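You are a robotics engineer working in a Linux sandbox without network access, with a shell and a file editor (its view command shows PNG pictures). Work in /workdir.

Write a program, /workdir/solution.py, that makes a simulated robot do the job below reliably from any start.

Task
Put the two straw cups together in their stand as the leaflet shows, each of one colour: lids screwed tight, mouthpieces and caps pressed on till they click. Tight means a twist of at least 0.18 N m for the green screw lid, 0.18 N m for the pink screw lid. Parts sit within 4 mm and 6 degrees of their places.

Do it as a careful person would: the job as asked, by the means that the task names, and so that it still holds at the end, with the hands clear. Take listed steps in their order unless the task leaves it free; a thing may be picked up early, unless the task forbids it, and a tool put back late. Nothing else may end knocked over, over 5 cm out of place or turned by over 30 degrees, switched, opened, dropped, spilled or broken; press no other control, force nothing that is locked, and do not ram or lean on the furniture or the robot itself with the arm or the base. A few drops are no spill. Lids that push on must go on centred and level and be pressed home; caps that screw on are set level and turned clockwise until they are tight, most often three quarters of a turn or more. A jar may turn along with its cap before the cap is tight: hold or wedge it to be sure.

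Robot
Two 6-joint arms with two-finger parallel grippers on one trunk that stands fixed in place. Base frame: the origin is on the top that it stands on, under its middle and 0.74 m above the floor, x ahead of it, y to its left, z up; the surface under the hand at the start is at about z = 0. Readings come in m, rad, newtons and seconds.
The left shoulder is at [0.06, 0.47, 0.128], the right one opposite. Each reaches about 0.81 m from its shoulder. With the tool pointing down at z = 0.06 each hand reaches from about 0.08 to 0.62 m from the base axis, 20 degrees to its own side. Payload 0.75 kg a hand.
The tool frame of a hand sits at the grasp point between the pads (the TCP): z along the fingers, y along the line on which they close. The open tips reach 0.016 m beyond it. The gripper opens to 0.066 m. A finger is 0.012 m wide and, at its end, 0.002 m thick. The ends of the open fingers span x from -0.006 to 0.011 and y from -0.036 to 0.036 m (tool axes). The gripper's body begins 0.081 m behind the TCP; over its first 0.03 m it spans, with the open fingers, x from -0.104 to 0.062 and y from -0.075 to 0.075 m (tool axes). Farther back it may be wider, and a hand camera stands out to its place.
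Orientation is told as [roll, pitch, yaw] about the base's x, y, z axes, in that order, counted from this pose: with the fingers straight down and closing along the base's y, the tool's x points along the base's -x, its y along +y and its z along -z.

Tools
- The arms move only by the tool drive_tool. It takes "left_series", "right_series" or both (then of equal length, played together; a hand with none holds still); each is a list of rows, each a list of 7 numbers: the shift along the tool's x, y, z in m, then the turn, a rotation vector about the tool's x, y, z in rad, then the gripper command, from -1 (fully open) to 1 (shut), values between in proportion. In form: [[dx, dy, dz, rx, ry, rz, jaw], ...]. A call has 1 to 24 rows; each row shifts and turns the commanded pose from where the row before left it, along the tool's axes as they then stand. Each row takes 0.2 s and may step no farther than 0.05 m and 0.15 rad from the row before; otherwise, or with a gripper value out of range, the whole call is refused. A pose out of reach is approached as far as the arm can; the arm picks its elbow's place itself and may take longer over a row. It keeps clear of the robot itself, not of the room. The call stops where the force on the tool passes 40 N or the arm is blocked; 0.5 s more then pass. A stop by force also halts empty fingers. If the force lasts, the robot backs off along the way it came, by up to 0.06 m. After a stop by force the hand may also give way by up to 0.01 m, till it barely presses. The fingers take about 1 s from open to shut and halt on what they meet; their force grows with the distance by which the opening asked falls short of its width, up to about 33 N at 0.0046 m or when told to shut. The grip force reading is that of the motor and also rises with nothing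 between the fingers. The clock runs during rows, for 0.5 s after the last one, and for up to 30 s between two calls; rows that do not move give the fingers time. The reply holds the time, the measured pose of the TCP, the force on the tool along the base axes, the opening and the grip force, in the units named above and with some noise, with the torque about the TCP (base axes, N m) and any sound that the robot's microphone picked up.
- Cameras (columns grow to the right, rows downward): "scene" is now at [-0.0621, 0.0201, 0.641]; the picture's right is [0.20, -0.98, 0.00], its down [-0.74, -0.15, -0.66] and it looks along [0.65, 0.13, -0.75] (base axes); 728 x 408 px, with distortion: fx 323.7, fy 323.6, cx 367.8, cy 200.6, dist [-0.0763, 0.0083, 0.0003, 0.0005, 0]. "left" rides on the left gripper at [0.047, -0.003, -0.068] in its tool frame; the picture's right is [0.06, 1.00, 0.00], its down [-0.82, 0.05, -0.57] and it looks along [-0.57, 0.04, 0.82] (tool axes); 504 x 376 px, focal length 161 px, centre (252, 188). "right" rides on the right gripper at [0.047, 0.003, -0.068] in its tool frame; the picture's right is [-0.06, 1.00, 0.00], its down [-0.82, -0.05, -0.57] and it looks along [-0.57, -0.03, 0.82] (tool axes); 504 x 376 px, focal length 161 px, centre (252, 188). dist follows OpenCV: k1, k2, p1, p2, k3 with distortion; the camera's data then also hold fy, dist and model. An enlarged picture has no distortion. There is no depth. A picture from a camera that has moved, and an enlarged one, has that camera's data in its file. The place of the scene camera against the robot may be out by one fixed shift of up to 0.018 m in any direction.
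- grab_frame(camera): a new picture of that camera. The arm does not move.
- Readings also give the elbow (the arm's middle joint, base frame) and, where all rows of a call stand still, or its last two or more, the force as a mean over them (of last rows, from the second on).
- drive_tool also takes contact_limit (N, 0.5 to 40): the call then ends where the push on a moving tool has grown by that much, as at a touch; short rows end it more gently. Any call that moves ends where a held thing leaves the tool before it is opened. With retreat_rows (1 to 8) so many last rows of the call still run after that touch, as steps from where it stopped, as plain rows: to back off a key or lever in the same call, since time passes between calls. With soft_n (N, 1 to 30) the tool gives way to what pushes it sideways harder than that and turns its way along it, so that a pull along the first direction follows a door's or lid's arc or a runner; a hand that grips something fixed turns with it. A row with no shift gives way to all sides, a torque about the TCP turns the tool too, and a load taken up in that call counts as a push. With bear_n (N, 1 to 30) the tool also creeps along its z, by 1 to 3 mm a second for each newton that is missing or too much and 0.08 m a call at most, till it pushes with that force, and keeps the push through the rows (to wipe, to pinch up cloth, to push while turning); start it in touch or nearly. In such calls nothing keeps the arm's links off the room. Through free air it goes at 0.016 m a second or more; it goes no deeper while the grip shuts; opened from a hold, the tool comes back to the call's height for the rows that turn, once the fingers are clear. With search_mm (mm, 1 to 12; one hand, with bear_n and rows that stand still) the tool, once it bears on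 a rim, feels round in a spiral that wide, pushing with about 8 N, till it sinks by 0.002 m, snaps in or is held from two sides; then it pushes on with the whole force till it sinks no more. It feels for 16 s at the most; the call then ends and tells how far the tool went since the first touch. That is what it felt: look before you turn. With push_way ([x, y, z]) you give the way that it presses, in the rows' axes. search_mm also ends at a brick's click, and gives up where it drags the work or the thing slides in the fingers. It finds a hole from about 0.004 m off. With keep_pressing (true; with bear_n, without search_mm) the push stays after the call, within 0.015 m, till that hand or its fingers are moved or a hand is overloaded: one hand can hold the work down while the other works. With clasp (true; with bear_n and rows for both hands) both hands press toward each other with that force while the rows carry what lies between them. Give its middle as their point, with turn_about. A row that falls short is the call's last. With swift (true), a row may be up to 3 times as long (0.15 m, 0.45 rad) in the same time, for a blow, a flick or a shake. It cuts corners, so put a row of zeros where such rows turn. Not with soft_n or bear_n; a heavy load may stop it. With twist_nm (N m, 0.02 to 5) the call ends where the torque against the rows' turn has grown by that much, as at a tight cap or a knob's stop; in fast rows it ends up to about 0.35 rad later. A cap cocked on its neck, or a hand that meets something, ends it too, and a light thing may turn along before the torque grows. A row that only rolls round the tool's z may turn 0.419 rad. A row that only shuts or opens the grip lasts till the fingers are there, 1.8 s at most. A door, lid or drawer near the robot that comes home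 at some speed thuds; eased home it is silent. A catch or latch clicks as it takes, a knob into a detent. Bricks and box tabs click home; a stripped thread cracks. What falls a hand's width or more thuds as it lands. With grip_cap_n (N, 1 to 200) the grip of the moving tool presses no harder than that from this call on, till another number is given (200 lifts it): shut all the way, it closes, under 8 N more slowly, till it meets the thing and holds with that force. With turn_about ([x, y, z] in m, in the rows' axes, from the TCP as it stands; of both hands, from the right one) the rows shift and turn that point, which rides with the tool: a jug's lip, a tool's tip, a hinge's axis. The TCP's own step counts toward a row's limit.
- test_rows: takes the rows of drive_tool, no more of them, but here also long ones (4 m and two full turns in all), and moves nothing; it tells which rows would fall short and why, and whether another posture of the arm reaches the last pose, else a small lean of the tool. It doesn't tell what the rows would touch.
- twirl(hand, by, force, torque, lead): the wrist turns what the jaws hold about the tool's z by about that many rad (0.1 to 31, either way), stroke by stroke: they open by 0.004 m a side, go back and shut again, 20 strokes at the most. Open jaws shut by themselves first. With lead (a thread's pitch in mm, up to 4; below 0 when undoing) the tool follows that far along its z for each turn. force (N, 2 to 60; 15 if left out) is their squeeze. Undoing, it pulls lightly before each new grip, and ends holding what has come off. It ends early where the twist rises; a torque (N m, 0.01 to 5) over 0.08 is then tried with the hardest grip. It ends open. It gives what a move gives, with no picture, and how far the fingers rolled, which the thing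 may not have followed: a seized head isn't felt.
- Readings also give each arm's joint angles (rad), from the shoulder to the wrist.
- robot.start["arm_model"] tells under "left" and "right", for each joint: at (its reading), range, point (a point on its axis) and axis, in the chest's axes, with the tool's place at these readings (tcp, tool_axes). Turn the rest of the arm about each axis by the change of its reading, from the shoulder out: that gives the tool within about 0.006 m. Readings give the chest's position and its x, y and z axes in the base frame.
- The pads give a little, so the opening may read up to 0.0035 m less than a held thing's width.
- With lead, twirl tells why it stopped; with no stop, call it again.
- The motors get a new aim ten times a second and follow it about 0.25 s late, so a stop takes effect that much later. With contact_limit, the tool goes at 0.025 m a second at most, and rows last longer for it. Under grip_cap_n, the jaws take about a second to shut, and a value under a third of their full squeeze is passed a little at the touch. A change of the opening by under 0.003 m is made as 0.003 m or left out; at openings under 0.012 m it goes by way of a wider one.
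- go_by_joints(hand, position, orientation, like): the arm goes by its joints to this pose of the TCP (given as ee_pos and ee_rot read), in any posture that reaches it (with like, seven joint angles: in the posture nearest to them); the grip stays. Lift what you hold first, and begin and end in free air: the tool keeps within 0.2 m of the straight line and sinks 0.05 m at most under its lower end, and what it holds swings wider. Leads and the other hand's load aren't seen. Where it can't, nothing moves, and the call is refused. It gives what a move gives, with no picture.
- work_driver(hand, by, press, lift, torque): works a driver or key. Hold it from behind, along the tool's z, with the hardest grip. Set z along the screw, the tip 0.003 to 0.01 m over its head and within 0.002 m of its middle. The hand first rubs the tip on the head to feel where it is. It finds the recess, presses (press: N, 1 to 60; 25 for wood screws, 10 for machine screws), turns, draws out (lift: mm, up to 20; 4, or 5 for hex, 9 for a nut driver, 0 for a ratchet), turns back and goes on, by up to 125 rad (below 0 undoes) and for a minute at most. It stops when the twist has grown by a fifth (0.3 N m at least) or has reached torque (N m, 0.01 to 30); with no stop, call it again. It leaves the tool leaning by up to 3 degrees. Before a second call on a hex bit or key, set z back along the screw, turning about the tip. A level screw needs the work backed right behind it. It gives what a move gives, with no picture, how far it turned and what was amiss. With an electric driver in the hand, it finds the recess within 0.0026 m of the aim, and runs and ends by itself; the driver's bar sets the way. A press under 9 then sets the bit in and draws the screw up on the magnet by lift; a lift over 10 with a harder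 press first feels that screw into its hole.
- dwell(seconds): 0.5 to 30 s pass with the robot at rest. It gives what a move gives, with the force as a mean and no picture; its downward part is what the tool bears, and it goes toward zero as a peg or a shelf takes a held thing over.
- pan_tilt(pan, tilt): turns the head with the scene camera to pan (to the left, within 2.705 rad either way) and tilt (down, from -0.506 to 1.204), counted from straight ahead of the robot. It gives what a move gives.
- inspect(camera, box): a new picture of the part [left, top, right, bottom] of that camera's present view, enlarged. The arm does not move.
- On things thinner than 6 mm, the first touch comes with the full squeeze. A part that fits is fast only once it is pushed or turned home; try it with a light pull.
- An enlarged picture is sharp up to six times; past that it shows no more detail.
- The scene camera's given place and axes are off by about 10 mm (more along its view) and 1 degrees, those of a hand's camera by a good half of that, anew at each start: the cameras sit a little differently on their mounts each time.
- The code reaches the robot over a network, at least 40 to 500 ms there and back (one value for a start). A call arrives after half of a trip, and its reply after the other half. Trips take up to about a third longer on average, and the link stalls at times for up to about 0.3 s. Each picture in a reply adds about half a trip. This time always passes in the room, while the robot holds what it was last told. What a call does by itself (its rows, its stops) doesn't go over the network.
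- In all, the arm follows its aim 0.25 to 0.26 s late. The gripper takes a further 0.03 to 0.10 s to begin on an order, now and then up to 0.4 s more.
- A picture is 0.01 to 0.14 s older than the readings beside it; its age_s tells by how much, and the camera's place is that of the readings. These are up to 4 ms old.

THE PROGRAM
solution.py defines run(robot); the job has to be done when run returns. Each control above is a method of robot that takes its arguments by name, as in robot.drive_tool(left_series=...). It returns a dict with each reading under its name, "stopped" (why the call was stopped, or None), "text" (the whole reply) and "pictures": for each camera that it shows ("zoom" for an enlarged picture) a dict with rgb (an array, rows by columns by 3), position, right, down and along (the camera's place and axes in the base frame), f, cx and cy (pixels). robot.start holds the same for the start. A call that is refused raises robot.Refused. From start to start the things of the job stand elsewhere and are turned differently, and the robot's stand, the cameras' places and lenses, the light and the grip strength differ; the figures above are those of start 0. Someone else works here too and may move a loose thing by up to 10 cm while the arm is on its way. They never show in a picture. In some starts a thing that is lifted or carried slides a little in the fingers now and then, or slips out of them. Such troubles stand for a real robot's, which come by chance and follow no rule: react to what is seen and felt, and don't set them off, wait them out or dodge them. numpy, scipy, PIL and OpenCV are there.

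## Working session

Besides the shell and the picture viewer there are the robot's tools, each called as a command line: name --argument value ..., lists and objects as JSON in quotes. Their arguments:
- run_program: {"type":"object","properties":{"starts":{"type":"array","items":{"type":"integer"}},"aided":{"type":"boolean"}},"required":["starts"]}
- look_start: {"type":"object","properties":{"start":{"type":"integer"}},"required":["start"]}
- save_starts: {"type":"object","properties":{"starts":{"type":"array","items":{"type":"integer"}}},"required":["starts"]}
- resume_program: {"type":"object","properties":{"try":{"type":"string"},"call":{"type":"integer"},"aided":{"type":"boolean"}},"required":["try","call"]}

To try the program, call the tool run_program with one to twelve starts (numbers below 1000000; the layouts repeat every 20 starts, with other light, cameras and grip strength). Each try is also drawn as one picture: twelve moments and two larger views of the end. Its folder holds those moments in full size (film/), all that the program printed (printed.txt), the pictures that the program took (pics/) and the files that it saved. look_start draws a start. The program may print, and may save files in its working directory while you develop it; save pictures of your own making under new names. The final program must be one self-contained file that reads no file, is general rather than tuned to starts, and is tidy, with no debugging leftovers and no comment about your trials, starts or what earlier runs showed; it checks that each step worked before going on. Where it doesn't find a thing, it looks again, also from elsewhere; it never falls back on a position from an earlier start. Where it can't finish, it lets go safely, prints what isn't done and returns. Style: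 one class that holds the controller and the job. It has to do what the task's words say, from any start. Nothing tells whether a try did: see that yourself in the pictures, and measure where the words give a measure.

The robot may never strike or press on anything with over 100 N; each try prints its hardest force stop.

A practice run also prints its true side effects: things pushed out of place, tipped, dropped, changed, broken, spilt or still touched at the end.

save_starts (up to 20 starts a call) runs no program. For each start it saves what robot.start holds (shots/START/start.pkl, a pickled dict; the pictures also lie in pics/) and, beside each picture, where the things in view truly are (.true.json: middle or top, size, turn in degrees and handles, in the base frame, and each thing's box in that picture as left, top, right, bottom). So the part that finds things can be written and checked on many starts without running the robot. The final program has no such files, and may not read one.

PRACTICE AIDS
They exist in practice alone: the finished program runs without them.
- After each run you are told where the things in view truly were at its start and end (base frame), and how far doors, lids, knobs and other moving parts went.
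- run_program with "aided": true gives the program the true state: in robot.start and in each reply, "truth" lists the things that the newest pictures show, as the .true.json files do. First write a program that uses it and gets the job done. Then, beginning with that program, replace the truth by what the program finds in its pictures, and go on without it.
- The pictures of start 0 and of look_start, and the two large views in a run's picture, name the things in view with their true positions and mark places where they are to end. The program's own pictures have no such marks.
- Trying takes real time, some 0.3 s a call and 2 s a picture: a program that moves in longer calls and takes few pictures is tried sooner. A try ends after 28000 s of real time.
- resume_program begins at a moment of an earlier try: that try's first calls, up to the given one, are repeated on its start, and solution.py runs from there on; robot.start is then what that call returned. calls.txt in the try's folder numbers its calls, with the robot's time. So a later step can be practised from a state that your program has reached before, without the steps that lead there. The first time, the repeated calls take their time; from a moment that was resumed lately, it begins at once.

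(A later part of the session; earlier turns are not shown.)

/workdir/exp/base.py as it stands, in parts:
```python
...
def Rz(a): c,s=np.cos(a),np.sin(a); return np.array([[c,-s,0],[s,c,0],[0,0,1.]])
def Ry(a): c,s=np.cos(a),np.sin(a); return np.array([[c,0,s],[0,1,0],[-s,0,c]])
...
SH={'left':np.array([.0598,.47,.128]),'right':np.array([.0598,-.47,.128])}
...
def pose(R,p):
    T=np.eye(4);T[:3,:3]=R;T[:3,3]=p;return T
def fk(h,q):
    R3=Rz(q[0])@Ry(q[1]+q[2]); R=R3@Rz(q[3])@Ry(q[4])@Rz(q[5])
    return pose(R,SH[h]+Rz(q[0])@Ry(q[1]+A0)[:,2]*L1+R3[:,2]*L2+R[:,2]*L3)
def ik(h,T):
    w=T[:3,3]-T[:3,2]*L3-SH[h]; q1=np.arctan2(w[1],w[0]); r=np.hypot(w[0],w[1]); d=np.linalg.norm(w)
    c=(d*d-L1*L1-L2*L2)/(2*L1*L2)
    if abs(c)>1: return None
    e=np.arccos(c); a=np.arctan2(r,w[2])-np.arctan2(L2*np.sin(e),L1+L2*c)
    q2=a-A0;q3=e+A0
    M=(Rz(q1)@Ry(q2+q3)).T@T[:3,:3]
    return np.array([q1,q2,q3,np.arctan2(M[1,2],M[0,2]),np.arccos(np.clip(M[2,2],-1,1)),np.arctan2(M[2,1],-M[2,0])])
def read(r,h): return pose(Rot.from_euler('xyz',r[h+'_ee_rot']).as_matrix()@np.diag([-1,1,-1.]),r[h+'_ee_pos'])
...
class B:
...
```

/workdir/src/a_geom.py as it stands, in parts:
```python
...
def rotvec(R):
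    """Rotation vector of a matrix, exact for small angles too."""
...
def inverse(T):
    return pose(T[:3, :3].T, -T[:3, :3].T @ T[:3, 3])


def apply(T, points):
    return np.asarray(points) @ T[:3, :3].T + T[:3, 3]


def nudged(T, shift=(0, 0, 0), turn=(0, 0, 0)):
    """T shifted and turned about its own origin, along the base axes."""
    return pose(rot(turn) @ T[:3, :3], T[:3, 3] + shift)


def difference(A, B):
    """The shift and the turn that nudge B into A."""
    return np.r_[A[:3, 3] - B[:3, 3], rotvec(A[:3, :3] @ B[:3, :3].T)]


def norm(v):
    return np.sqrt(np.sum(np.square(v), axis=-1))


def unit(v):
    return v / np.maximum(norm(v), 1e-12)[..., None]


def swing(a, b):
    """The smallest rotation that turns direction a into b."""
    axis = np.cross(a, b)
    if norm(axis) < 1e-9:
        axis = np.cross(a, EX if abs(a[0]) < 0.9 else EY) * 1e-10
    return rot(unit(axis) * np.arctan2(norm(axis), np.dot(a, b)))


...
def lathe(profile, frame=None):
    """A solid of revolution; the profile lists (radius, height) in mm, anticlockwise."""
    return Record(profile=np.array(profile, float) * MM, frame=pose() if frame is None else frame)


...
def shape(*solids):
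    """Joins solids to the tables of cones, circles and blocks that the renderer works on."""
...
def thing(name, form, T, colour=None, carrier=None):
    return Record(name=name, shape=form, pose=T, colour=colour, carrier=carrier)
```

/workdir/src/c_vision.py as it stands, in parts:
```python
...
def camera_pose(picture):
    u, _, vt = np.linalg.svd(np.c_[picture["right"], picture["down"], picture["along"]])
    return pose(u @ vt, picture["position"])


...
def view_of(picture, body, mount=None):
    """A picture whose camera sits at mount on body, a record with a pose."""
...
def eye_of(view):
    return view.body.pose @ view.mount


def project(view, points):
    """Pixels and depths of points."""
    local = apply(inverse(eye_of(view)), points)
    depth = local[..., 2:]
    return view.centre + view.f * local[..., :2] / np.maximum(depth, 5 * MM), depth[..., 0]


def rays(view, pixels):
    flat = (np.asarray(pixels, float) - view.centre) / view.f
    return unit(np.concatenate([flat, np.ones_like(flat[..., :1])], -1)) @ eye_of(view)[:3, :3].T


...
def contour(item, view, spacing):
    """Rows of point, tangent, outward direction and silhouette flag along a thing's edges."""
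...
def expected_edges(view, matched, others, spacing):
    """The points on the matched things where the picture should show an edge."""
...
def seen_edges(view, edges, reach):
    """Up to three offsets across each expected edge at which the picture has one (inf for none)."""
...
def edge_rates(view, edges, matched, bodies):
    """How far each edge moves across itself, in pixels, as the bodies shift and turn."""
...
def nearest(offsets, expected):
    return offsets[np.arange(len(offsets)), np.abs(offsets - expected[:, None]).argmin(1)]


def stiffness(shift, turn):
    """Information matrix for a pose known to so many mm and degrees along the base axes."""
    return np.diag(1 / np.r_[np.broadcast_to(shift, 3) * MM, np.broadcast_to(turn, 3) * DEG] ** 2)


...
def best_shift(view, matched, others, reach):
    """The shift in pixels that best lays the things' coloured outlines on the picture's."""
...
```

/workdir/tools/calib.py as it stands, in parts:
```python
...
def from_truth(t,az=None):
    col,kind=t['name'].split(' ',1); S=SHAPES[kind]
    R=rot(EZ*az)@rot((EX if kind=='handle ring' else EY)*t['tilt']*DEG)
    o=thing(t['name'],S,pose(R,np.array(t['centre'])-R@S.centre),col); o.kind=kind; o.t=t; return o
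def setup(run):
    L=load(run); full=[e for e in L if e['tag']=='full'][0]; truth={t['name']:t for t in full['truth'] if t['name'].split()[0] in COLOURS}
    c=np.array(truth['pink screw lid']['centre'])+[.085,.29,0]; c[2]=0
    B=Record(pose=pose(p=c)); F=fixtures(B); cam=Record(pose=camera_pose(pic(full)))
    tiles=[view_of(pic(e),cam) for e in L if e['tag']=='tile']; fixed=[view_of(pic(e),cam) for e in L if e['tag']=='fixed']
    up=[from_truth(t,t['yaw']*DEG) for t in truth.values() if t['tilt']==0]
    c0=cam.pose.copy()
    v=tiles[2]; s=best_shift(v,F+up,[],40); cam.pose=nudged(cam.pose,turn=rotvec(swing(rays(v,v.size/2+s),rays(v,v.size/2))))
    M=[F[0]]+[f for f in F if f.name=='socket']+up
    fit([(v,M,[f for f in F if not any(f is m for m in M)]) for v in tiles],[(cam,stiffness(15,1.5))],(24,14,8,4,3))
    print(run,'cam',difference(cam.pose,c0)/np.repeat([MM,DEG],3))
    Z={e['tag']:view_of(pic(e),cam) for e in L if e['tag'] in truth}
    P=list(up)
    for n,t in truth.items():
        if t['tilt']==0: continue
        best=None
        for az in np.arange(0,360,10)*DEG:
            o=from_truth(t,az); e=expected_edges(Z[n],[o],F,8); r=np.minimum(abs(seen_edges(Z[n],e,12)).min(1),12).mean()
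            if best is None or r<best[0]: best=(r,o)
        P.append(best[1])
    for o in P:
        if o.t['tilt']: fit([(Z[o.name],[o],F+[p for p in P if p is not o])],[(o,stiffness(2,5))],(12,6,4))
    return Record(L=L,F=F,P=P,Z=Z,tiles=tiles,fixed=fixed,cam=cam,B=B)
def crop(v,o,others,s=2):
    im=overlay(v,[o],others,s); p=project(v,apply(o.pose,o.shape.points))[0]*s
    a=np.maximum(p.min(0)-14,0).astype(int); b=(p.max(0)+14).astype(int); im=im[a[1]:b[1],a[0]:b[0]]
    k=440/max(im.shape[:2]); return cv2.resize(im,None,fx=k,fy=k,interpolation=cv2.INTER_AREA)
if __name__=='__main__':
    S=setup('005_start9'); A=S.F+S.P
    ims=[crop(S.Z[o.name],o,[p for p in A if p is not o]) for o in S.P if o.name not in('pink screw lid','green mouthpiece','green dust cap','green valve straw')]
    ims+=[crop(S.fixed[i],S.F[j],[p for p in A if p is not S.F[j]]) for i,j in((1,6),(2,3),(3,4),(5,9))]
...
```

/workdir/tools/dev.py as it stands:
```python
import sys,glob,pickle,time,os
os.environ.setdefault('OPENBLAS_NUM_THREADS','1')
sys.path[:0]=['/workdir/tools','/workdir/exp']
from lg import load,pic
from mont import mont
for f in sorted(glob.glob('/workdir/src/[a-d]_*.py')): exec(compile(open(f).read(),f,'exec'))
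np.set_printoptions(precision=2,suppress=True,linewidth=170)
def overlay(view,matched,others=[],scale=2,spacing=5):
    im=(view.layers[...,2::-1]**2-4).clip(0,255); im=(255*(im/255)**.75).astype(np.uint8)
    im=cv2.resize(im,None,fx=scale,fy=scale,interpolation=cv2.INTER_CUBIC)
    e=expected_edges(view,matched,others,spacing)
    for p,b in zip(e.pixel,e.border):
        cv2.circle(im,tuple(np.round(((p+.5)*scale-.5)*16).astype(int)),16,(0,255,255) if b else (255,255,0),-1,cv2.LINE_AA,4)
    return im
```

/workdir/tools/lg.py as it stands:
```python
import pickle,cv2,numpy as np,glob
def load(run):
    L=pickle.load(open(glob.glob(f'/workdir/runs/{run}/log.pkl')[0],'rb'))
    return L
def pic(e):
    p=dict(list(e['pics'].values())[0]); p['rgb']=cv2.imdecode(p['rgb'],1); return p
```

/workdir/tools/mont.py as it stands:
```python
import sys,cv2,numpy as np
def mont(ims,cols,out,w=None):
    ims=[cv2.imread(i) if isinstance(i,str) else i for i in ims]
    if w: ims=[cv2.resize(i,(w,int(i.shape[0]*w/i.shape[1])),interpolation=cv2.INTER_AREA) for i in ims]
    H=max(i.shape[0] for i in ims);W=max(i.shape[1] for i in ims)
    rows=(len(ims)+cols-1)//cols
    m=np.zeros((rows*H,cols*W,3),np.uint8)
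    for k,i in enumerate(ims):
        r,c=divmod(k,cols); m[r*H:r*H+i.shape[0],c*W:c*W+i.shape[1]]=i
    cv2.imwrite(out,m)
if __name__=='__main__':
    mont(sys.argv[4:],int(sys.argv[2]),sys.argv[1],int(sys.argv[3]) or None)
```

View /workdir/pics/a.png

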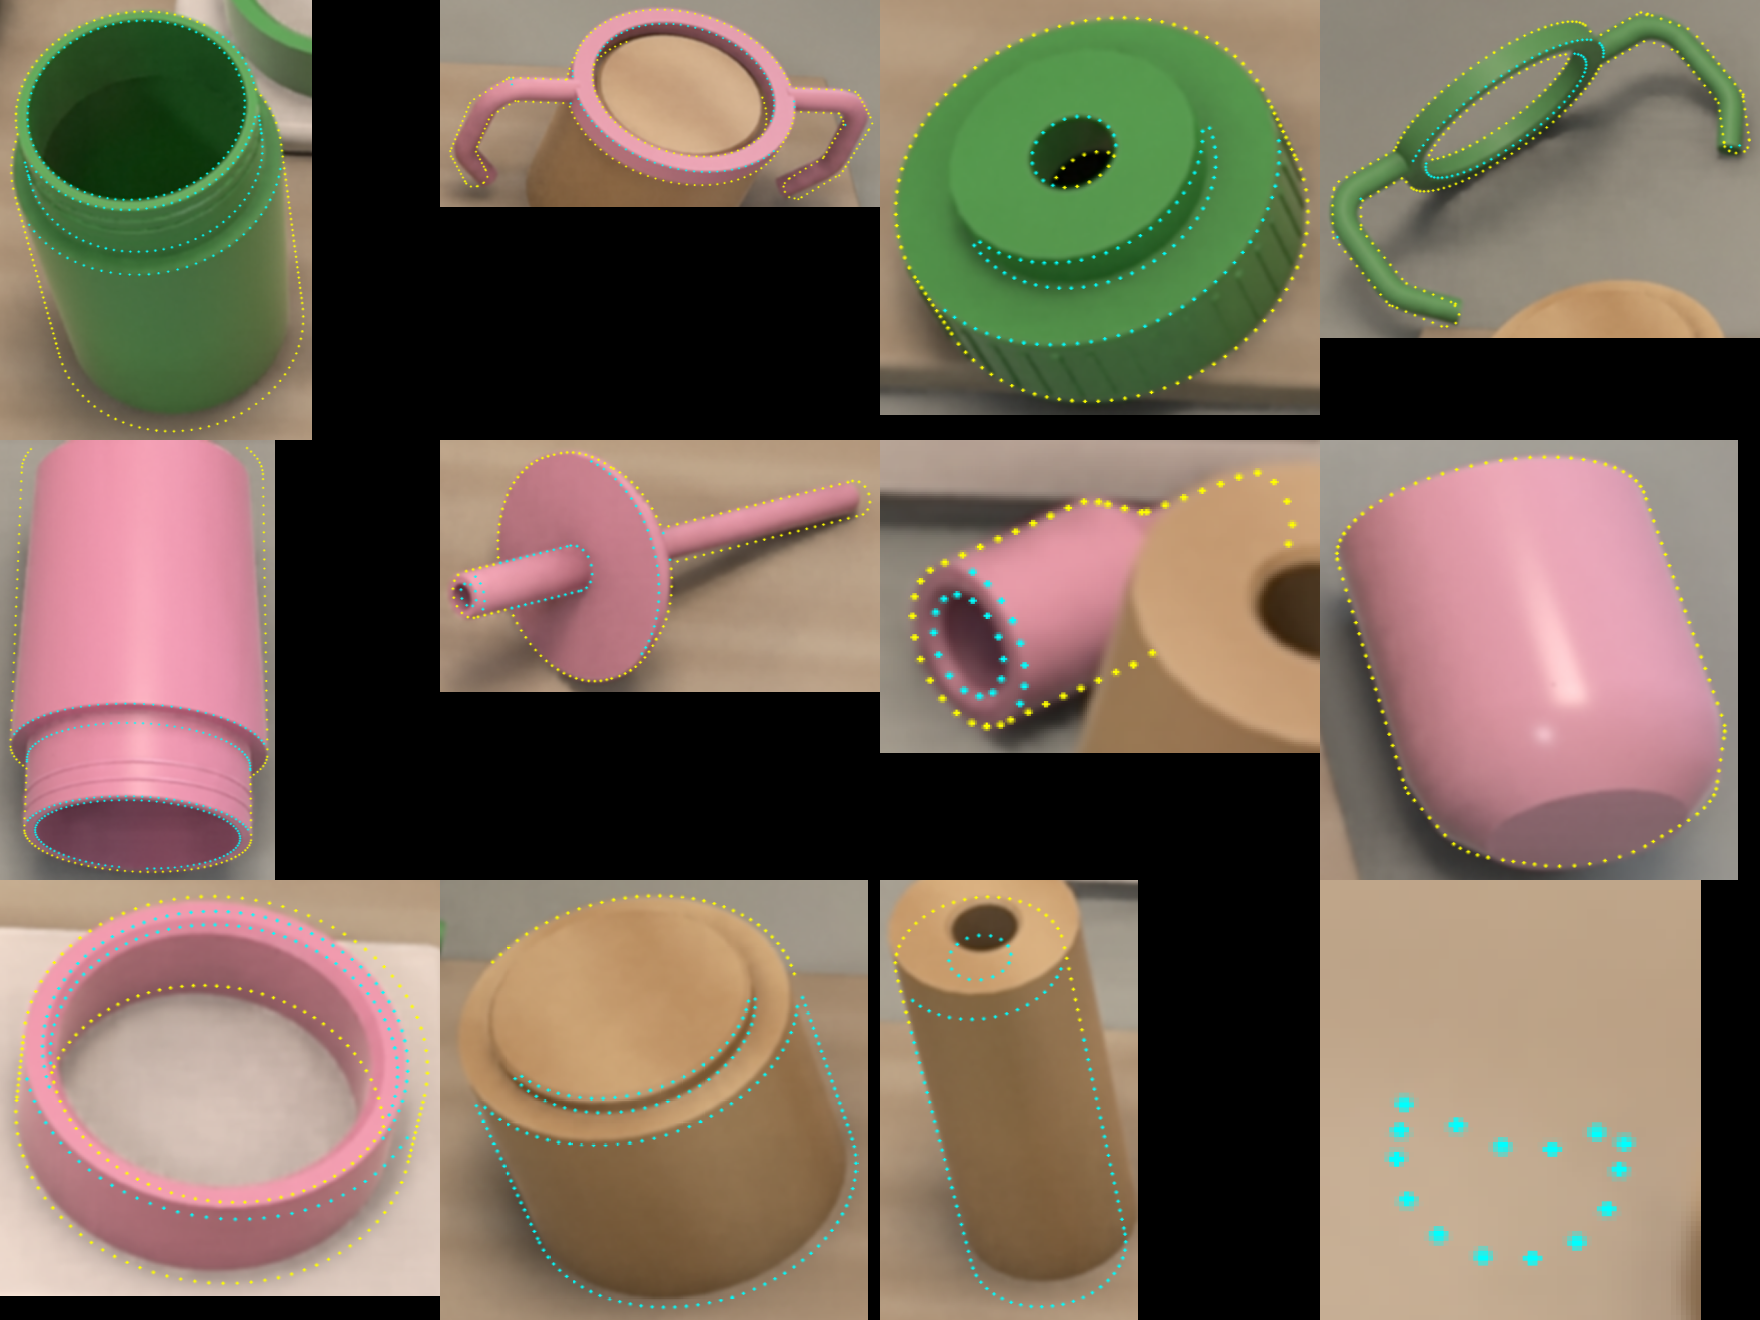

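```bash
cd /workdir/tools; cat > dims.py <<'E'
import calib
from calib import *
import base, json
D=dict(c_r0=24.5,c_r1=26.5,c_z1=2.5,c_z2=64,c_z3=72,c_z4=74,c_rn=25.5,c_ri=23.3,c_r3=30,
 r_ri=26.5,r_ro=32.5,r_h=6,h_r=3.3,h_z0=3,h_x1=47,h_z1=3,h_x2=51,h_z2=1,h_x3=56.5,h_z3=-12,h_x4=56.5,h_z4=-24,h_x5=49,h_z5=-38,
 s_r=3.5,s_r1=22.5,s_z1=78,s_z2=81,s_z3=83,s_rd=25,s_rs=5,s_rt=4.3,s_zt=112,s_ri=2.5,
 l_r=30,l_z=19,l_rb=19.5,l_h=27,l_ri=6.5,l_zi=16,
 m_r=8.5,m_z1=18,m_r2=5,m_z2=24,m_r3=4.3,m_ri=5.2,m_rt=2.5,m_r1=8.5,
 d_r=22.5,d_r1=22,d_z1=42,d_r2=19,d_z2=51,d_r3=13,d_ri=20.5,
 k_ri=28,k_ro=34,k_rc=30,k_zc=17,k_y=70,p_z=19,p_z0=11,p_x=44,p_y=115,
 a_x=78,a_y=285,a_r=31,a_z=56,a_r1=24,a_z1=60,b_x=81,b_y=171,b_r=16,b_ri=5.5,n_x=-100,n_y=65,n_r=4,n_z=17,o_x=135,o_y=360)
if os.path.exists('dims.json'): D.update(json.load(open('dims.json')))
def build(kind,D,s=1):
    d=Record(**D)
    if kind=='cup': return shape(lathe([(0,0),(d.c_r0,0),(d.c_r1,d.c_z1),(30,d.c_z2),(d.c_r3,d.c_z3),(d.c_rn,d.c_z4),(d.c_rn,92),(d.c_ri,92),(d.c_ri,3),(0,3)]))
    if kind=='handle ring':
        so=[lathe([(d.r_ri,0),(d.r_ro,0),(d.r_ro,d.r_h),(d.r_ri,d.r_h)])]
        for side in(1,-1):
            path=np.array([(side*x,0,z) for x,z in[(31,d.h_z0),(d.h_x1,d.h_z1),(d.h_x2,d.h_z2),(d.h_x3,d.h_z3),(d.h_x4,d.h_z4),(d.h_x5,d.h_z5)]])
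            so+=[rod(a,b+unit(b-a)*.8,d.h_r) for a,b in zip(path,path[1:])]
        return shape(*so)
    if kind=='valve straw': return shape(lathe([(2.5,0),(d.s_r,0),(d.s_r,d.s_z1),(d.s_r1,d.s_z1),(d.s_r1,d.s_z2),(d.s_rd,d.s_z2),(d.s_rd,d.s_z3),(d.s_rs,d.s_z3),(d.s_rs,d.s_zt),(d.s_rt,114),(d.s_ri,114)]))
    if kind=='screw lid': return shape(lathe([(27,0),(d.l_r,0),(d.l_r,d.l_z),(d.l_rb,d.l_z),(d.l_rb,d.l_h),(d.l_ri,d.l_h),(d.l_ri,d.l_zi),(27,d.l_zi)]))
    if kind=='mouthpiece': return shape(lathe([(d.m_ri,0),(d.m_r,0),(d.m_r1,d.m_z1),(d.m_r2,d.m_z2),(d.m_r3,38),(d.m_rt,38),(d.m_rt,14),(d.m_ri,14)]))
    if kind=='dust cap': return shape(lathe([(d.d_ri,0),(d.d_r,0),(d.d_r1,d.d_z1),(d.d_r2,d.d_z2),(d.d_r3,56),(0,56),(0,54),(d.d_ri,42)]))
    if kind=='socket': return shape(lathe([(d.k_ri,d.p_z-19),(d.k_ro,d.p_z-19),(d.k_ro,20),(d.k_rc,20),(d.k_ri,d.k_zc)],pose(p=(0,s*(d.k_y-70)*MM,0))))
    if kind=='plate': return shape(box((-d.p_x,d.p_x),(-d.p_y,d.p_y),(d.p_z0,d.p_z)))
    if kind=='board': return shape(box((-d.o_x,d.o_x),(-d.o_y,d.o_y),(0,9)))
    if kind=='rpost': return shape(lathe([(0,9),(d.a_r,9),(d.a_r,d.a_z),(d.a_r1,d.a_z),(d.a_r1,d.a_z1),(0,d.a_z1)],pose(p=((d.a_x-78)*MM,s*(d.a_y-285)*MM,0))))
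    if kind=='spost': return shape(lathe([(d.b_ri,9),(d.b_r,9),(d.b_r,87),(d.b_ri,87)],pose(p=((d.b_x-78)*MM,s*(d.b_y-175)*MM,0))))
    if kind=='pin': return shape(lathe([(0,9),(d.n_r,9),(d.n_r,d.n_z),(0,d.n_z)],pose(p=((d.n_x+95)*MM,s*(d.n_y-55)*MM,0))))
PRE={'cup':'c','handle ring':'rh','valve straw':'s','screw lid':'l','mouthpiece':'m','dust cap':'d','socket':'kp','plate':'p','board':'o','rpost':'a','spost':'b','pin':'n'}
def assign(S):
    for o in S.F+S.P:
        if not hasattr(o,'kind'): o.kind=o.name
        if not hasattr(o,'s'): o.s=1 if o.pose[1,3]>=S.B.pose[1,3] or o.carrier is None else -1
        o.shape=build(o.kind,D,o.s)
def fingers(tool,gap): return [thing('f',FINGERS[i],tool.pose@pose(p=(0,s*gap/2,0)),None,tool) for i,s in enumerate((1,-1))]
def hands(S):
    S.H=[]
    for e in S.L:
        if isinstance(e['tag'],tuple) and e['tag'][0]=='cal':
            h=e['tag'][1]; p=pic(e); T=base.read(e['last'],h); tool=Record(pose=T.copy()); v=view_of(p,tool,inverse(T)@camera_pose(p))
            A=S.F+S.P; fg=fingers(tool,.066)
            s=best_shift(v,A,fg,36); c=project(v,S.B.pose[:3,3])[0].clip(80,300); M=pose(p=eye_of(v)[:3,3]); 
            tool.pose=M@pose(swing(rays(v,c+s),rays(v,c)))@inverse(M)@tool.pose; fg=fingers(tool,.066)
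            C=fit([(v,A,fg)],[(tool,stiffness(20,4))],(16,12,8,5,3),9)
            q=sum(o.match.count for o in A)/max(sum(o.match.outer+o.match.inner for o in A),1)
            S.H.append(Record(v=v,tool=tool,T=T,h=h,e=e,q=q,C=C,cam=camera_pose(p)))
    print('hand match',np.sort([h.q for h in S.H])[::4])
def solve(SS,reach):
    keys=list(D); n=len(keys); Hd=np.eye(n)/1.5**2; gd=np.zeros(n); back=[]; rs=[]
    pert={}
    for S in SS:
        assign(S); A=S.F+S.P; HH=[h for h in getattr(S,'H',[]) if h.q>.55]
        bodies=[S.cam]+S.P+[h.tool for h in HH]; m=6*len(bodies); H=np.zeros((n+m,n+m)); g=np.zeros(n+m)
        for i,b in enumerate(bodies):
            sl=slice(n+6*i,n+6*i+6); H[sl,sl]+=stiffness(10,3)
            if hasattr(b,'t'):
                c=apply(b.pose,b.shape.centre); J=np.c_[np.eye(3),np.cross(c-b.pose[:3,3],np.eye(3))]/.3e-3
                H[sl,sl]+=J.T@J; g[sl]+=J.T@(b.t['centre']-c)/.3e-3
                if b.t['tilt']==0:
                    K=stiffness(1e3,(.05,.05,1e3)); H[sl,sl]+=K; g[sl]+=K@np.r_[0,0,0,np.cross(b.pose[:3,2],EZ)]
        for v,oth in [(v,[]) for v in S.tiles+S.fixed+list(S.Z.values())]+[(h.v,fingers(h.tool,.066)) for h in HH]:
            e=expected_edges(v,A,oth,7); r=nearest(seen_edges(v,e,reach if v.f>300 else 3),np.zeros(len(e.pixel))).clip(-99,99)
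            J,sc=edge_rates(v,e,A,bodies); push=-edge_rates(v,e,A,[v.body])[0][:,:3]; Jd=np.zeros((len(r),n))
            for i in np.unique(e.owner):
                o=A[i]; k=np.flatnonzero(e.owner==i); c0=contour(o,v,7)[:,:3]; ix=norm(e.point[k,None]-c0).argmin(1)
                for j,key in enumerate(keys):
                    if key[0] in PRE[o.kind]:
                        if (o.kind,o.s,key) not in pert: pert[o.kind,o.s,key]=build(o.kind,{**D,key:D[key]+1e-4},o.s)
                        c1=contour(thing('',pert[o.kind,o.s,key],o.pose),v,7)[:,:3]
                        if len(c1)==len(c0): Jd[k,j]=np.sum(((c1-c0)[ix]/1e-4).clip(-.02,.02)*push[k],1)
            J=np.c_[Jd,J]; w=1/(1+(r/max(reach/3 if v.f>300 else .7,.7))**2)**2/.7**2
            H+=(J.T*w)@J; g+=(J.T*w)@r; rs.append(r)
        X=np.linalg.solve(H[n:,n:],np.c_[H[n:,:n],g[n:]]); Hd+=H[:n,:n]-H[:n,n:]@X[:,:n]; gd+=g[:n]-H[:n,n:]@X[:,n]; back.append((bodies,X))
    dd=np.linalg.solve(Hd,gd)
    for k,x in zip(keys,dd): D[k]+=x
    for bodies,X in back:
        for b,x in zip(bodies,(X[:,n]-X[:,:n]@dd).reshape(-1,6)): b.pose=nudged(b.pose,x[:3],x[3:])
    r=np.concatenate(rs); print(reach,np.median(abs(r)),(abs(r)<1).mean(),abs(dd).max(),flush=True)
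if __name__=='__main__':
    for k in SHAPES: SHAPES[k]=build(k,D)
    calib.SOCKET=build('socket',D)
    SS=[setup(f'005_start{i}') for i in(9,2,5,12)]
    for reach in(14,12,10,8,6,4,4,3): solve(SS,reach)
    for S in SS: assign(S); hands(S)
    for reach in(3,3): solve(SS,reach)
    json.dump(D,open('dims.json','w')); print({k:round(float(v),1) for k,v in D.items()})
    pickle.dump([dict(cam=S.cam.pose,H=[dict(true=eye_of(h.v),cam=h.cam,T=h.T,h=h.h,q=h.q,C=h.C,last=h.e['last'],cmd=h.e['cmd'][h.h],i=[k for k,e in enumerate(S.L) if e is h.e][0]) for h in S.H]) for S in SS],open('hands.pkl','wb'))
    S=SS[3];assign(S);A=S.F+S.P
    ims=[crop(S.Z[o.name],o,[p for p in A if p is not o]) for o in S.P if o.name not in('pink screw lid','green mouthpiece','pink cup','pink dust cap')]
    ims+=[crop(S.fixed[i],S.F[j],[p for p in A if p is not S.F[j]]) for i,j in((1,6),(2,3),(3,4),(5,9))]
    mont(ims,4,'/workdir/pics/a.png')
E
time python3 dims.py
```

```text
005_start9 cam [-12.85  -5.19  -3.12   0.32   0.38   0.22]
005_start2 cam [ 14.43   9.81 -17.5   -0.76   0.21  -0.41]
005_start5 cam [ -0.05   4.88 -16.56  -0.29  -0.39   0.09]
005_start12 cam [-14.22  -6.91  -4.13   0.75   0.65  -0.18]
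14 1.2356959283351898 0.43371629133875433 8.28166819066221
12 0.685840830206871 0.6080669047826466 2.1103894450556675
10 0.49145855009555817 0.6929801839140007 0.8819344634562112
8 0.37348611652851105 0.7640165050195679 0.6401570941714669
6 0.31899622082710266 0.7977442171668897 0.4559692862536973
4 0.2817816734313965 0.8159229316527681 0.6388020727034357
4 0.24504921585321426 0.8382696142911699 0.36852657970002844
3 0.22744417190551758 0.8462777683567916 0.3129150688249823
hand match [0.75 0.8  0.81 0.82 0.83 0.84 0.86 0.86 0.87 0.87 0.88 0.9  0.9  0.93]
hand match [0.71 0.79 0.8  0.81 0.82 0.83 0.84 0.84 0.85 0.86 0.87 0.88 0.88 0.9 ]
hand match [0.72 0.76 0.77 0.79 0.8  0.81 0.81 0.82 0.83 0.84 0.86 0.87 0.88 0.89]
hand match [0.74 0.77 0.78 0.8  0.81 0.82 0.83 0.84 0.84 0.85 0.86 0.86 0.87 0.91]
3 0.32022224366664886 0.7909768841841824 0.2377847839891446
3 0.3100413978099823 0.7954681885436483 0.23952997499576795
{'c_r0': 24.6, 'c_r1': 26.4, 'c_z1': 1.8, 'c_z2': 71.3, 'c_z3': 71.9, 'c_z4': 72.0, 'c_rn': 26.1, 'c_ri': 23.6, 'c_r3': 29.8, 'r_ri': 26.7, 'r_ro': 32.5, 'r_h': 5.9, 'h_r': 3.5, 'h_z0': 3.0, 'h_x1': 47.5, 'h_z1': 2.9, 'h_x2': 53.2, 'h_z2': 0.2, 'h_x3': 55.8, 'h_z3': -7.1, 'h_x4': 56.8, 'h_z4': -25.9, 'h_x5': 46.7, 'h_z5': -37.5, 's_r': 3.4, 's_r1': 22.9, 's_z1': 77.0, 's_z2': 79.6, 's_z3': 81.7, 's_rd': 25.2, 's_rs': 4.9, 's_rt': 4.6, 's_zt': 113.0, 's_ri': 2.7, 'l_r': 29.8, 'l_z': 18.8, 'l_rb': 18.9, 'l_h': 26.8, 'l_ri': 6.5, 'l_zi': 16.3, 'm_r': 8.4, 'm_z1': 17.8, 'm_r2': 4.8, 'm_z2': 24.1, 'm_r3': 4.1, 'm_ri': 6.4, 'm_rt': 2.6, 'm_r1': 8.5, 'd_r': 22.0, 'd_r1': 22.3, 'd_z1': 40.1, 'd_r2': 19.9, 'd_z2': 49.5, 'd_r3': 13.2, 'd_ri': 20.6, 'k_ri': 28.2, 'k_ro': 33.9, 'k_rc': 30.2, 'k_zc': 18.0, 'k_y': 68.1, 'p_z': 19.0, 'p_z0': 11.3, 'p_x': 45.4, 'p_y': 114.1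, 'a_x': 78.1, 'a_y': 285.4, 'a_r': 31.0, 'a_z': 55.1, 'a_r1': 24.5, 'a_z1': 58.0, 'b_x': 85.1, 'b_y': 175.2, 'b_r': 16.9, 'b_ri': 5.5, 'n_x': -100.2, 'n_y': 65.1, 'n_r': 3.9, 'n_z': 16.3, 'o_x': 135.3, 'o_y': 359.0}
real	1m32.432s
user	1m30.703s
sys	0m1.750s
```

View /workdir/pics/a.png

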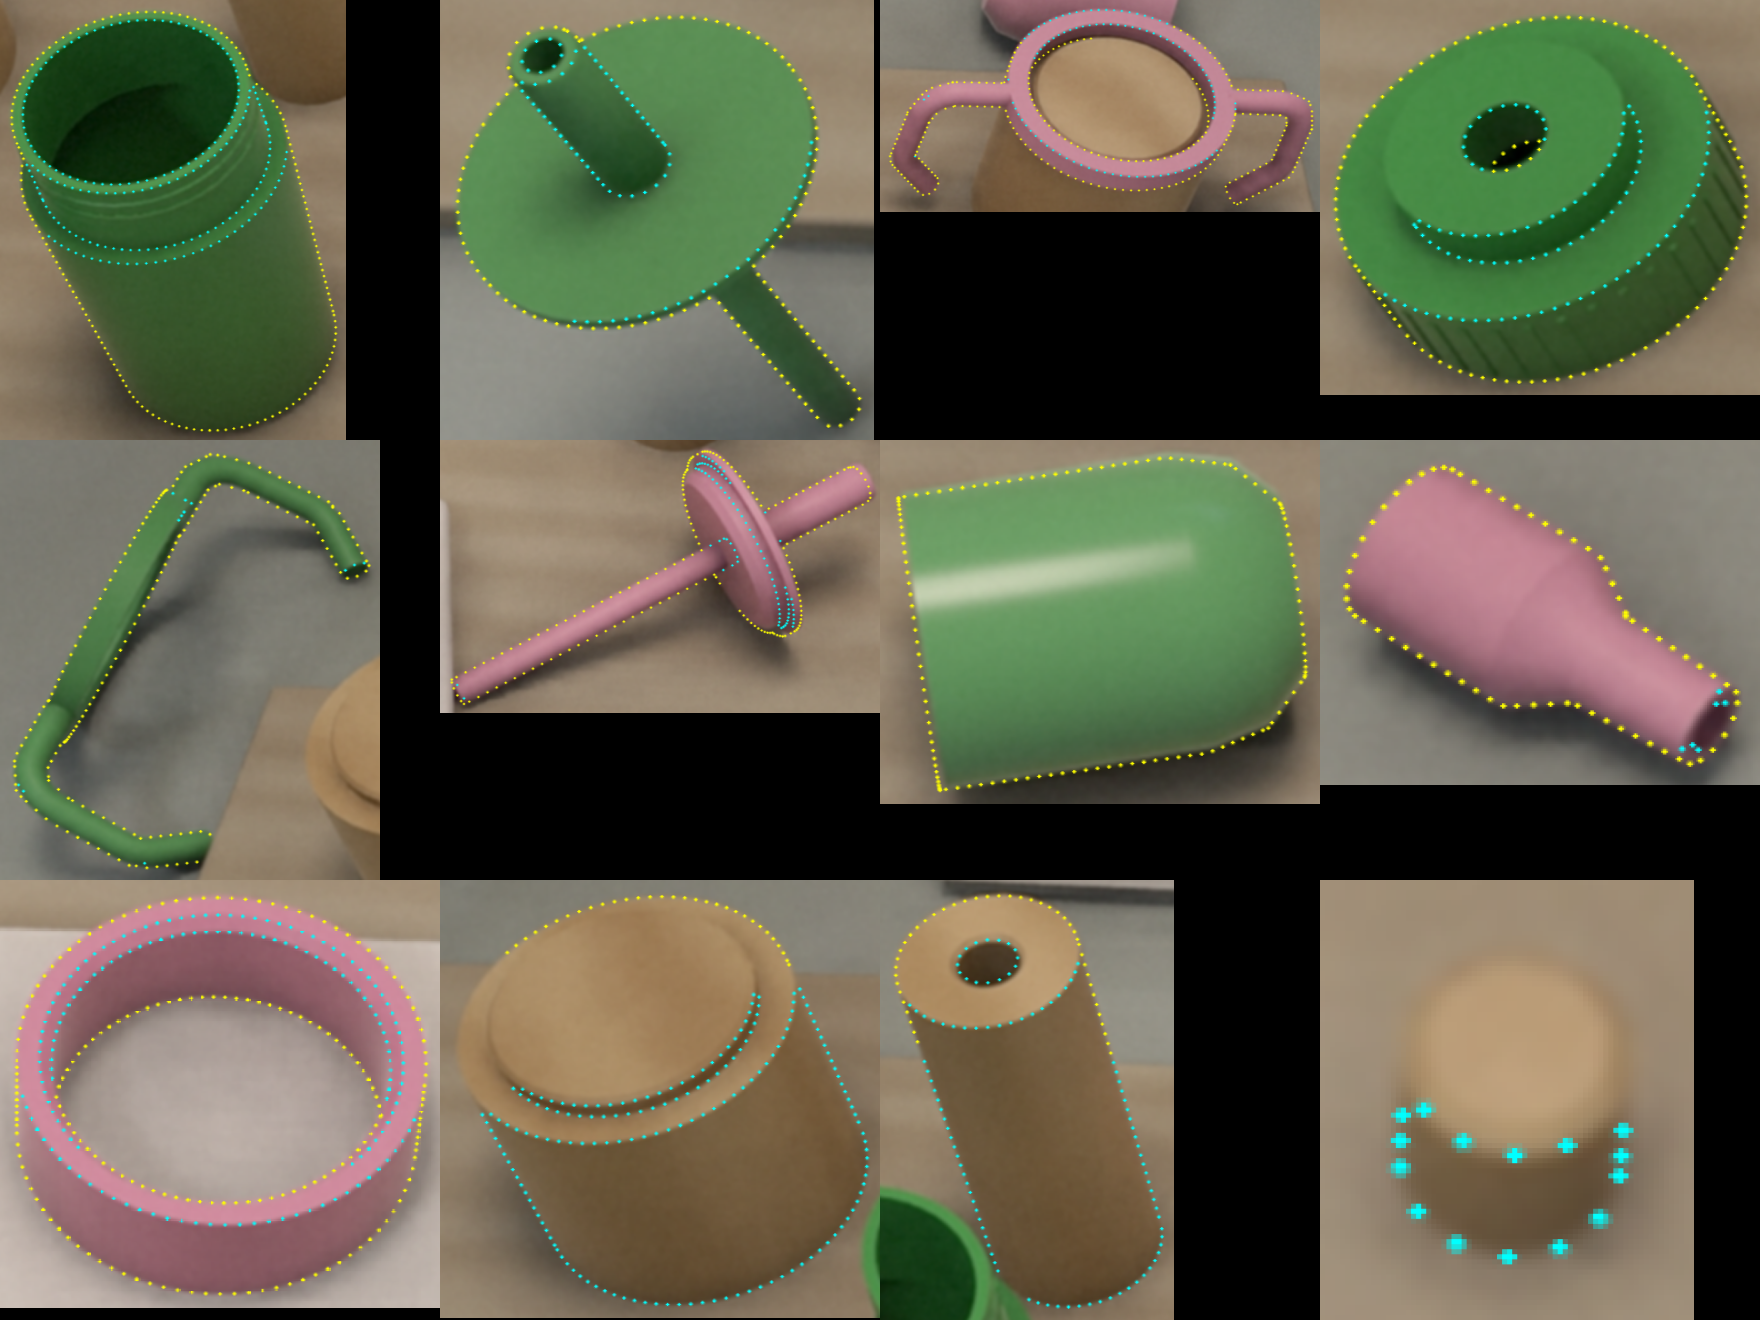

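```bash
cd /workdir/tools
cat > kin.py <<'E'
from dev import *
import base
from scipy.optimize import least_squares
SS=pickle.load(open('hands.pkl','rb'))
U=np.repeat([MM,DEG],3)
def frames(h,q):
    R1=base.Rz(q[0]); s=base.SH[h]; e=s+R1@base.Ry(q[1]+base.A0)[:,2]*base.L1; R3=R1@base.Ry(q[1]+q[2]); w=e+R3[:,2]*.3
    R4=R3@base.Rz(q[3]); R6=R4@base.Ry(q[4])@base.Rz(q[5])
    return np.array([EZ,R1[:,1],R1[:,1],R3[:,2],R4[:,1],R6[:,2]]),np.array([s,s,e,w,w,w]),pose(R6,w+R6[:,2]*base.L3)
def jac(h,q):
    ax,pt,T=frames(h,q); return np.c_[np.cross(ax,T[:3,3]-pt),ax].T
def grav(h,q):
    ax,pt,T=frames(h,q); t=np.zeros(6)
    for m,c,n in((.79,pt[1]*.32+pt[2]*.68,2),(.74,pt[2]*.37+pt[3]*.63,3),(.72,apply(T,[-.006,0,-.1]),6)):
        t[:n]+=np.sum(np.cross(c-pt,[0,0,-9.81*m])*ax,1)[:n]
    return t
if __name__=='__main__':
  for k,S in enumerate(SS):
    for h in('left','right'):
        H=[x for x in S['H'] if x['h']==h]
        Ms=[inverse(x['T'])@x['cam'] for x in H]; d=np.array([difference(m,Ms[0]) for m in Ms]); M=nudged(Ms[0],*d.mean(0).reshape(2,3))
        print(k,h,'mount',M[:3,3]/MM,rotvec(M)/DEG,'sd',d.std(0)/U)
        for x in H:
            x['q0']=base.ik(h,x['cam']@inverse(M)); x['q1']=base.ik(h,x['true']@inverse(M)); x['g']=grav(h,x['q0'])
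            if k==0 and h=='left': print(x['q0'],(x['q1']-x['q0'])/DEG,x['g'][1:5],difference(x['true']@inverse(M),x['cam']@inverse(M))[:3]/MM,(np.sqrt(np.diag(x['C']))/U)[[0,3]])
        def res(p,mode):
            out=[]
            for x in H:
                q=x['q0']+p[:6]*DEG
                if mode>=1: q=q+p[15:21]*DEG*x['g']
                if mode>=2: q=q+p[21:27]*DEG*np.tanh(x['g']/.02)
                if mode>=3: q=q+p[27:33]*DEG*np.sin(x['q0'])+p[33:39]*DEG*np.cos(x['q0'])
                T=pose(p=p[6:9]*MM)@base.fk(h,q)@nudged(M,p[9:12]*MM,p[12:15]*DEG)
                out.append(difference(T@inverse(M),x['true']@inverse(M))/U*[1,1,1,3,3,3])
            return np.r_[np.ravel(out),p/np.r_[[2]*6,[2]*3,[4]*3,[.5]*3,[1]*24]*.5]
        for mode in range(4):
            r=least_squares(res,np.zeros(39),args=(mode,),max_nfev=5,diff_step=1e-3,loss='soft_l1'); print('  mode',mode,r.fun[:-39].reshape(-1,6).std(0)/[1,1,1,3,3,3], r.x[:27].round(1) if mode==2 else '')
E
python3 kin.py
```

```text
0 left mount [ 46.78  -2.9  -68.06] [-28.12 -26.46  83.61] sd [0.36 0.38 0.23 0.08 0.05 0.05]
[-0.99  0.29  1.38  0.    1.48  0.  ] [ 0.3  -3.39  3.6  -2.55 -2.77  3.56] [ 6.3   3.52 -0.    0.04] [-9.54  2.65  7.2 ] [0.15 0.03]
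[-0.99  0.29  1.38  0.    1.47 -0.79] [-0.83 -3.36  3.47 -1.97 -3.04  2.27] [ 6.29  3.51 -0.03  0.03] [-14.29  -2.05   7.63] [0.18 0.03]
[-0.99  0.29  1.37  0.01  1.48 -1.57] [-1.48 -2.05  1.58 -1.44 -2.23  1.51] [ 6.26  3.48 -0.05 -0.  ] [-13.94  -8.6    7.67] [0.15 0.03]
[-0.99  0.29  1.37  0.01  1.48 -2.39] [-1.31 -0.62 -0.64 -1.29 -1.14  1.55] [ 6.24  3.45 -0.03 -0.03] [ -9.13 -12.81   8.25] [0.25 0.06]
[-0.99  0.29  1.37  0.    1.48  0.8 ] [ 1.05 -2.33  1.96 -2.69 -1.61  4.34] [6.3  3.51 0.03 0.03] [-3.23  2.6   7.82] [0.27 0.06]
[-0.99  0.29  1.37  0.    1.48  1.57] [ 1.2  -0.86 -0.12 -2.56 -0.65  4.34] [6.27 3.48 0.04 0.  ] [ 1.55 -1.53  7.47] [0.19 0.04]
[-0.9   0.33  1.27  0.04  1.43  1.22] [ 1.31 -1.78  1.2  -2.8  -1.25  4.62] [6.58 3.59 0.01 0.1 ] [-0.34  2.37  8.31] [0.3  0.05]
[-0.9   0.33  1.25  0.04  1.44  1.22] [ 1.3  -1.73  1.06 -2.74 -1.16  4.61] [6.6  3.59 0.01 0.1 ] [-0.11  2.27  8.73] [0.31 0.05]
[-0.9   0.36  1.26  0.04  1.43  1.21] [ 1.26 -1.85  1.26 -2.68 -1.29  4.61] [6.71 3.57 0.01 0.08] [-0.21  2.29  8.69] [0.27 0.04]
[-0.71  0.23  1.26  0.    1.68  1.05] [ 1.5  -1.68  0.77 -2.71 -0.89  4.6 ] [5.97 3.48 0.04 0.  ] [-0.69  2.67  8.48] [0.45 0.05]
[-0.64  0.11  1.67 -0.3   1.88  0.57] [ 1.6  -2.35  1.69 -2.36 -1.4   4.2 ] [ 4.93  3.1   0.22 -0.31] [-2.34  1.77  6.02] [0.3  0.05]
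[-0.91  0.27  1.5  -0.06  1.94  0.02] [ 0.32 -2.86  2.05 -2.62 -1.95  3.09] [ 5.79  3.08  0.04 -0.34] [-8.27 -0.66  6.45] [0.28 0.05]
[-1.04 -0.07  1.85  0.05  1.36 -0.51] [-0.91 -3.31  2.29 -2.18 -1.72  2.25] [ 4.21  3.46 -0.05  0.04] [-14.43  -0.24   7.05] [0.2  0.05]
[-1.19 -0.16  1.88  0.05  1.45 -0.82] [-1.92 -2.7   1.39 -1.97 -1.33  1.14] [ 3.67  3.47 -0.07  0.01] [-17.25  -2.18   6.7 ] [0.31 0.08]
[-1.19 -0.18  1.87  0.05  1.46 -0.82] [-1.8  -2.8   1.46 -2.02 -1.35  1.35] [ 3.6   3.49 -0.07  0.02] [-16.97  -1.57   6.73] [0.33 0.08]
[-1.2  -0.16  1.89  0.05  1.45 -0.83] [-1.92 -2.79  1.44 -1.98 -1.36  1.19] [ 3.66  3.45 -0.07  0.  ] [-17.29  -1.83   6.78] [0.29 0.08]
[-0.85 -0.3   2.08  0.13  1.21 -0.17] [-0.28 -3.96  2.37 -2.36 -1.15  3.08] [ 2.96  3.56 -0.09  0.15] [-13.52   1.48   6.11] [0.26 0.06]
[-0.98  0.03  1.71  0.13  1.29  0.27] [ 0.59 -3.16  2.48 -2.71 -1.69  4.  ] [ 4.89  3.56 -0.07  0.12] [-8.92  3.78  6.97] [0.23 0.03]
[-0.49 -0.43  2.08 -0.46  1.59 -0.61] [ 0.56 -3.56  1.   -2.35 -0.71  2.5 ] [ 2.08  3.45  0.29 -0.03] [-7.81 -1.84 11.51] [0.44 0.05]
[-1.01  0.15  1.56 -0.56  1.43 -1.54] [-0.93 -2.09  0.64 -1.38 -2.38  1.46] [ 5.48  3.48  0.33 -0.01] [-7.66 -6.43 14.1 ] [0.33 0.03]
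[-1.1   0.16  1.42 -0.22  1.2  -1.73] [-1.53 -1.85  0.82 -0.47 -2.02  0.99] [5.84 3.73 0.1  0.23] [-12.51  -5.57  12.9 ] [0.3  0.03]
[-1.1   0.16  1.42 -0.21  1.2  -1.73] [-1.54 -1.85  0.86 -0.47 -2.05  1.  ] [5.81 3.73 0.1  0.24] [-12.59  -5.48  12.72] [0.32 0.03]
[-1.1   0.19  1.43 -0.22  1.21 -1.73] [-1.57 -1.81  0.79 -0.47 -2.06  0.94] [5.94 3.71 0.1  0.21] [-12.57  -6.19  12.76] [0.26 0.03]
[-0.9   0.24  1.46 -0.41  0.67 -1.95] [-0.92 -2.23  1.2   1.11 -2.07 -0.09] [6.47 3.94 0.14 0.43] [-5.98  0.12 16.53] [0.35 0.05]
[-1.39  0.29  1.49  0.6   0.54 -2.51] [-1.91 -1.27  1.17  1.74 -0.56 -0.82] [ 6.74  3.93 -0.23  0.4 ] [-18.12  -0.84   6.82] [0.37 0.05]
[-0.62 -0.23  2.14 -0.84  0.99  0.66] [ 1.51 -3.61  3.38 -2.64 -1.62  4.42] [3.35 3.56 0.42 0.07] [-2.93  9.67  6.  ] [0.24 0.05]
[-0.7  -0.15  1.73 -0.09  1.36  1.83] [ 1.35 -1.05 -0.49 -2.23 -0.19  4.25] [3.91 3.62 0.1  0.12] [ 1.05  0.13 10.35] [0.38 0.06]
[-1.29  0.74  0.56  0.49  2.02  1.15] [ 0.24 -1.65  1.04 -2.39 -1.25  3.56] [ 8.08  3.24 -0.26 -0.07] [-3.55 -1.63  5.96] [0.26 0.05]
[-1.29  0.75  0.54  0.49  2.03  1.14] [ 0.19 -1.64  1.02 -2.35 -1.25  3.58] [ 8.08  3.23 -0.26 -0.07] [-3.75 -1.81  5.97] [0.27 0.05]
[-1.29  0.77  0.57  0.49  2.01  1.13] [ 0.28 -1.39  0.54 -2.33 -1.    3.77] [ 8.18  3.26 -0.26 -0.09] [-3.11 -1.99  6.02] [0.22 0.05]
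  mode 0 [2.58 2.03 1.99 0.54 0.59 0.51] 
  mode 1 [6.2  4.35 2.93 1.   1.14 1.03] 
  mode 2 [6.09 4.33 2.88 1.08 1.2  1.06] [-0.3 -0.1 -0.  -0.2 -0.   0.2 -0.   0.   0.   0.1 -0.  -0.   0.1  0.   0.2 -0.  -0.1 -0.1  0.  -0.  -0.   0.  -0.1 -0.   0.1 -0.  -0. ]
  mode 3 [6.09 4.39 2.75 1.06 1.2  1.05] 
0 right mount [ 47.04   3.01 -68.66] [-26.88 -28.58  90.16] sd [0.23 0.2  0.17 0.06 0.06 0.04]
  mode 0 [0.79 0.38 0.46 0.1  0.13 0.04] 
  mode 1 [3.6  2.23 2.69 0.29 0.39 0.37] 
  mode 2 [3.62 2.24 2.59 0.28 0.39 0.37] [ 0.  -0.1  0.   0.2  0.  -0.  -0.  -0.   0.   0.1 -0.  -0.  -0.1  0.1 -0.  -0.  -0.1  0.1 -0.  -0.   0.   0.  -0.1  0.  -0.   0.   0. ]
  mode 3 [3.51 2.28 2.27 0.27 0.34 0.36] 
1 left mount [ 47.09  -2.62 -68.13] [-28.05 -26.5   83.7 ] sd [0.47 0.47 0.22 0.07 0.09 0.05]
  mode 0 [1.36 1.06 1.02 0.24 0.32 0.16] 
  mode 1 [6.47 3.75 3.17 1.03 0.67 0.41] 
  mode 2 [6.43 3.74 3.1  1.01 0.66 0.42] [-0.  -0.  -0.  -0.   0.1  0.   0.   0.   0.  -0.  -0.  -0.   0.  -0.   0.1  0.  -0.1 -0.  -0.   0.   0.   0.  -0.  -0.  -0.   0.   0. ]
  mode 3 [6.42 3.74 3.   0.99 0.65 0.41] 
1 right mount [ 47.12   2.73 -68.67] [-26.8  -28.53  90.3 ] sd [0.22 0.17 0.11 0.1  0.07 0.05]
  mode 0 [1.4  1.22 0.56 0.14 0.14 0.17] 
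  mode 1 [1.82 1.17 2.08 0.72 0.84 0.43] 
  mode 2 [1.75 1.1  2.07 0.74 0.81 0.43] [-0.1 -0.   0.  -0.1  0.1 -0.1  0.  -0.   0.   0.  -0.  -0.   0.   0.  -0.1 -0.  -0.2  0.1  0.   0.  -0.   0.  -0.   0.   0.1  0.  -0. ]
  mode 3 [1.79 1.11 2.02 0.74 0.8  0.41] 
2 left mount [ 47.27  -2.7  -68.08] [-28.06 -26.41  83.73] sd [0.25 0.51 0.2  0.08 0.06 0.04]
  mode 0 [2.92 2.29 1.09 0.22 0.22 0.06] 
  mode 1 [2.76 2.15 0.96 0.18 0.22 0.06] 
  mode 2 [2.55 2.15 0.98 0.2  0.34 0.08] [-0.8  0.3  0.2  2.2 -0.8 -0.5 -0.1 -1.1 -0.2 -4.  -1.6 -0.2  0.1 -0.5  0.9 -0.   0.  -0.2  0.3  0.5 -0.   0.   0.3  0.2 -0.2  0.  -0.1]
  mode 3 [4.33 3.36 1.77 0.15 0.14 0.27] 
2 right mount [ 46.97   2.77 -68.64] [-26.92 -28.53  90.33] sd [0.23 0.26 0.17 0.05 0.04 0.03]
  mode 0 [0.65 0.98 0.62 0.09 0.12 0.09] 
  mode 1 [0.42 0.45 0.28 0.09 0.11 0.08] 
  mode 2 [0.42 0.44 0.31 0.09 0.11 0.08] [ 0.3 -0.2  0.4 -0.8 -1.  -0.9 -1.2  1.  -0.7  2.3 -1.8  3.  -0.5 -0.   0.3  0.   0.  -0.   0.  -0.2 -0.   0.  -0.2  0.3  0.  -0.   0. ]
  mode 3 [0.52 0.54 0.66 0.24 0.22 0.31] 
3 left mount [ 46.76  -2.94 -68.04] [-28.07 -26.43  83.56] sd [0.29 0.39 0.25 0.05 0.05 0.05]
  mode 0 [2.25 2.35 1.97 0.23 0.16 0.22] 
  mode 1 [5.13 3.93 2.97 0.69 0.65 0.61] 
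  mode 2 [5.33 4.   2.94 0.75 0.68 0.63] [-0.4 -0.1 -0.   0.1 -0.1  0.2 -0.   0.   0.   0.   0.  -0.  -0.1 -0.1  0.2  0.  -0.1 -0.1  0.   0.  -0.   0.  -0.1 -0.   0.  -0.  -0. ]
  mode 3 [5.09 3.9  3.03 0.76 0.69 0.62] 
3 right mount [ 47.1    2.93 -68.61] [-26.88 -28.49  90.18] sd [0.21 0.26 0.2  0.06 0.07 0.04]
  mode 0 [3.07 2.41 0.99 0.17 0.16 0.1 ] 
  mode 1 [4.14 2.91 1.86 0.61 0.49 0.33] 
  mode 2 [4.13 2.89 1.85 0.61 0.49 0.33] [-0.  -0.  -0.   0.  -0.  -0.1  0.   0.   0.  -0.   0.  -0.  -0.1 -0.  -0.1  0.  -0.  -0.1  0.   0.  -0.   0.  -0.  -0.   0.   0.  -0. ]
  mode 3 [4.12 2.86 1.83 0.61 0.5  0.32] 
```

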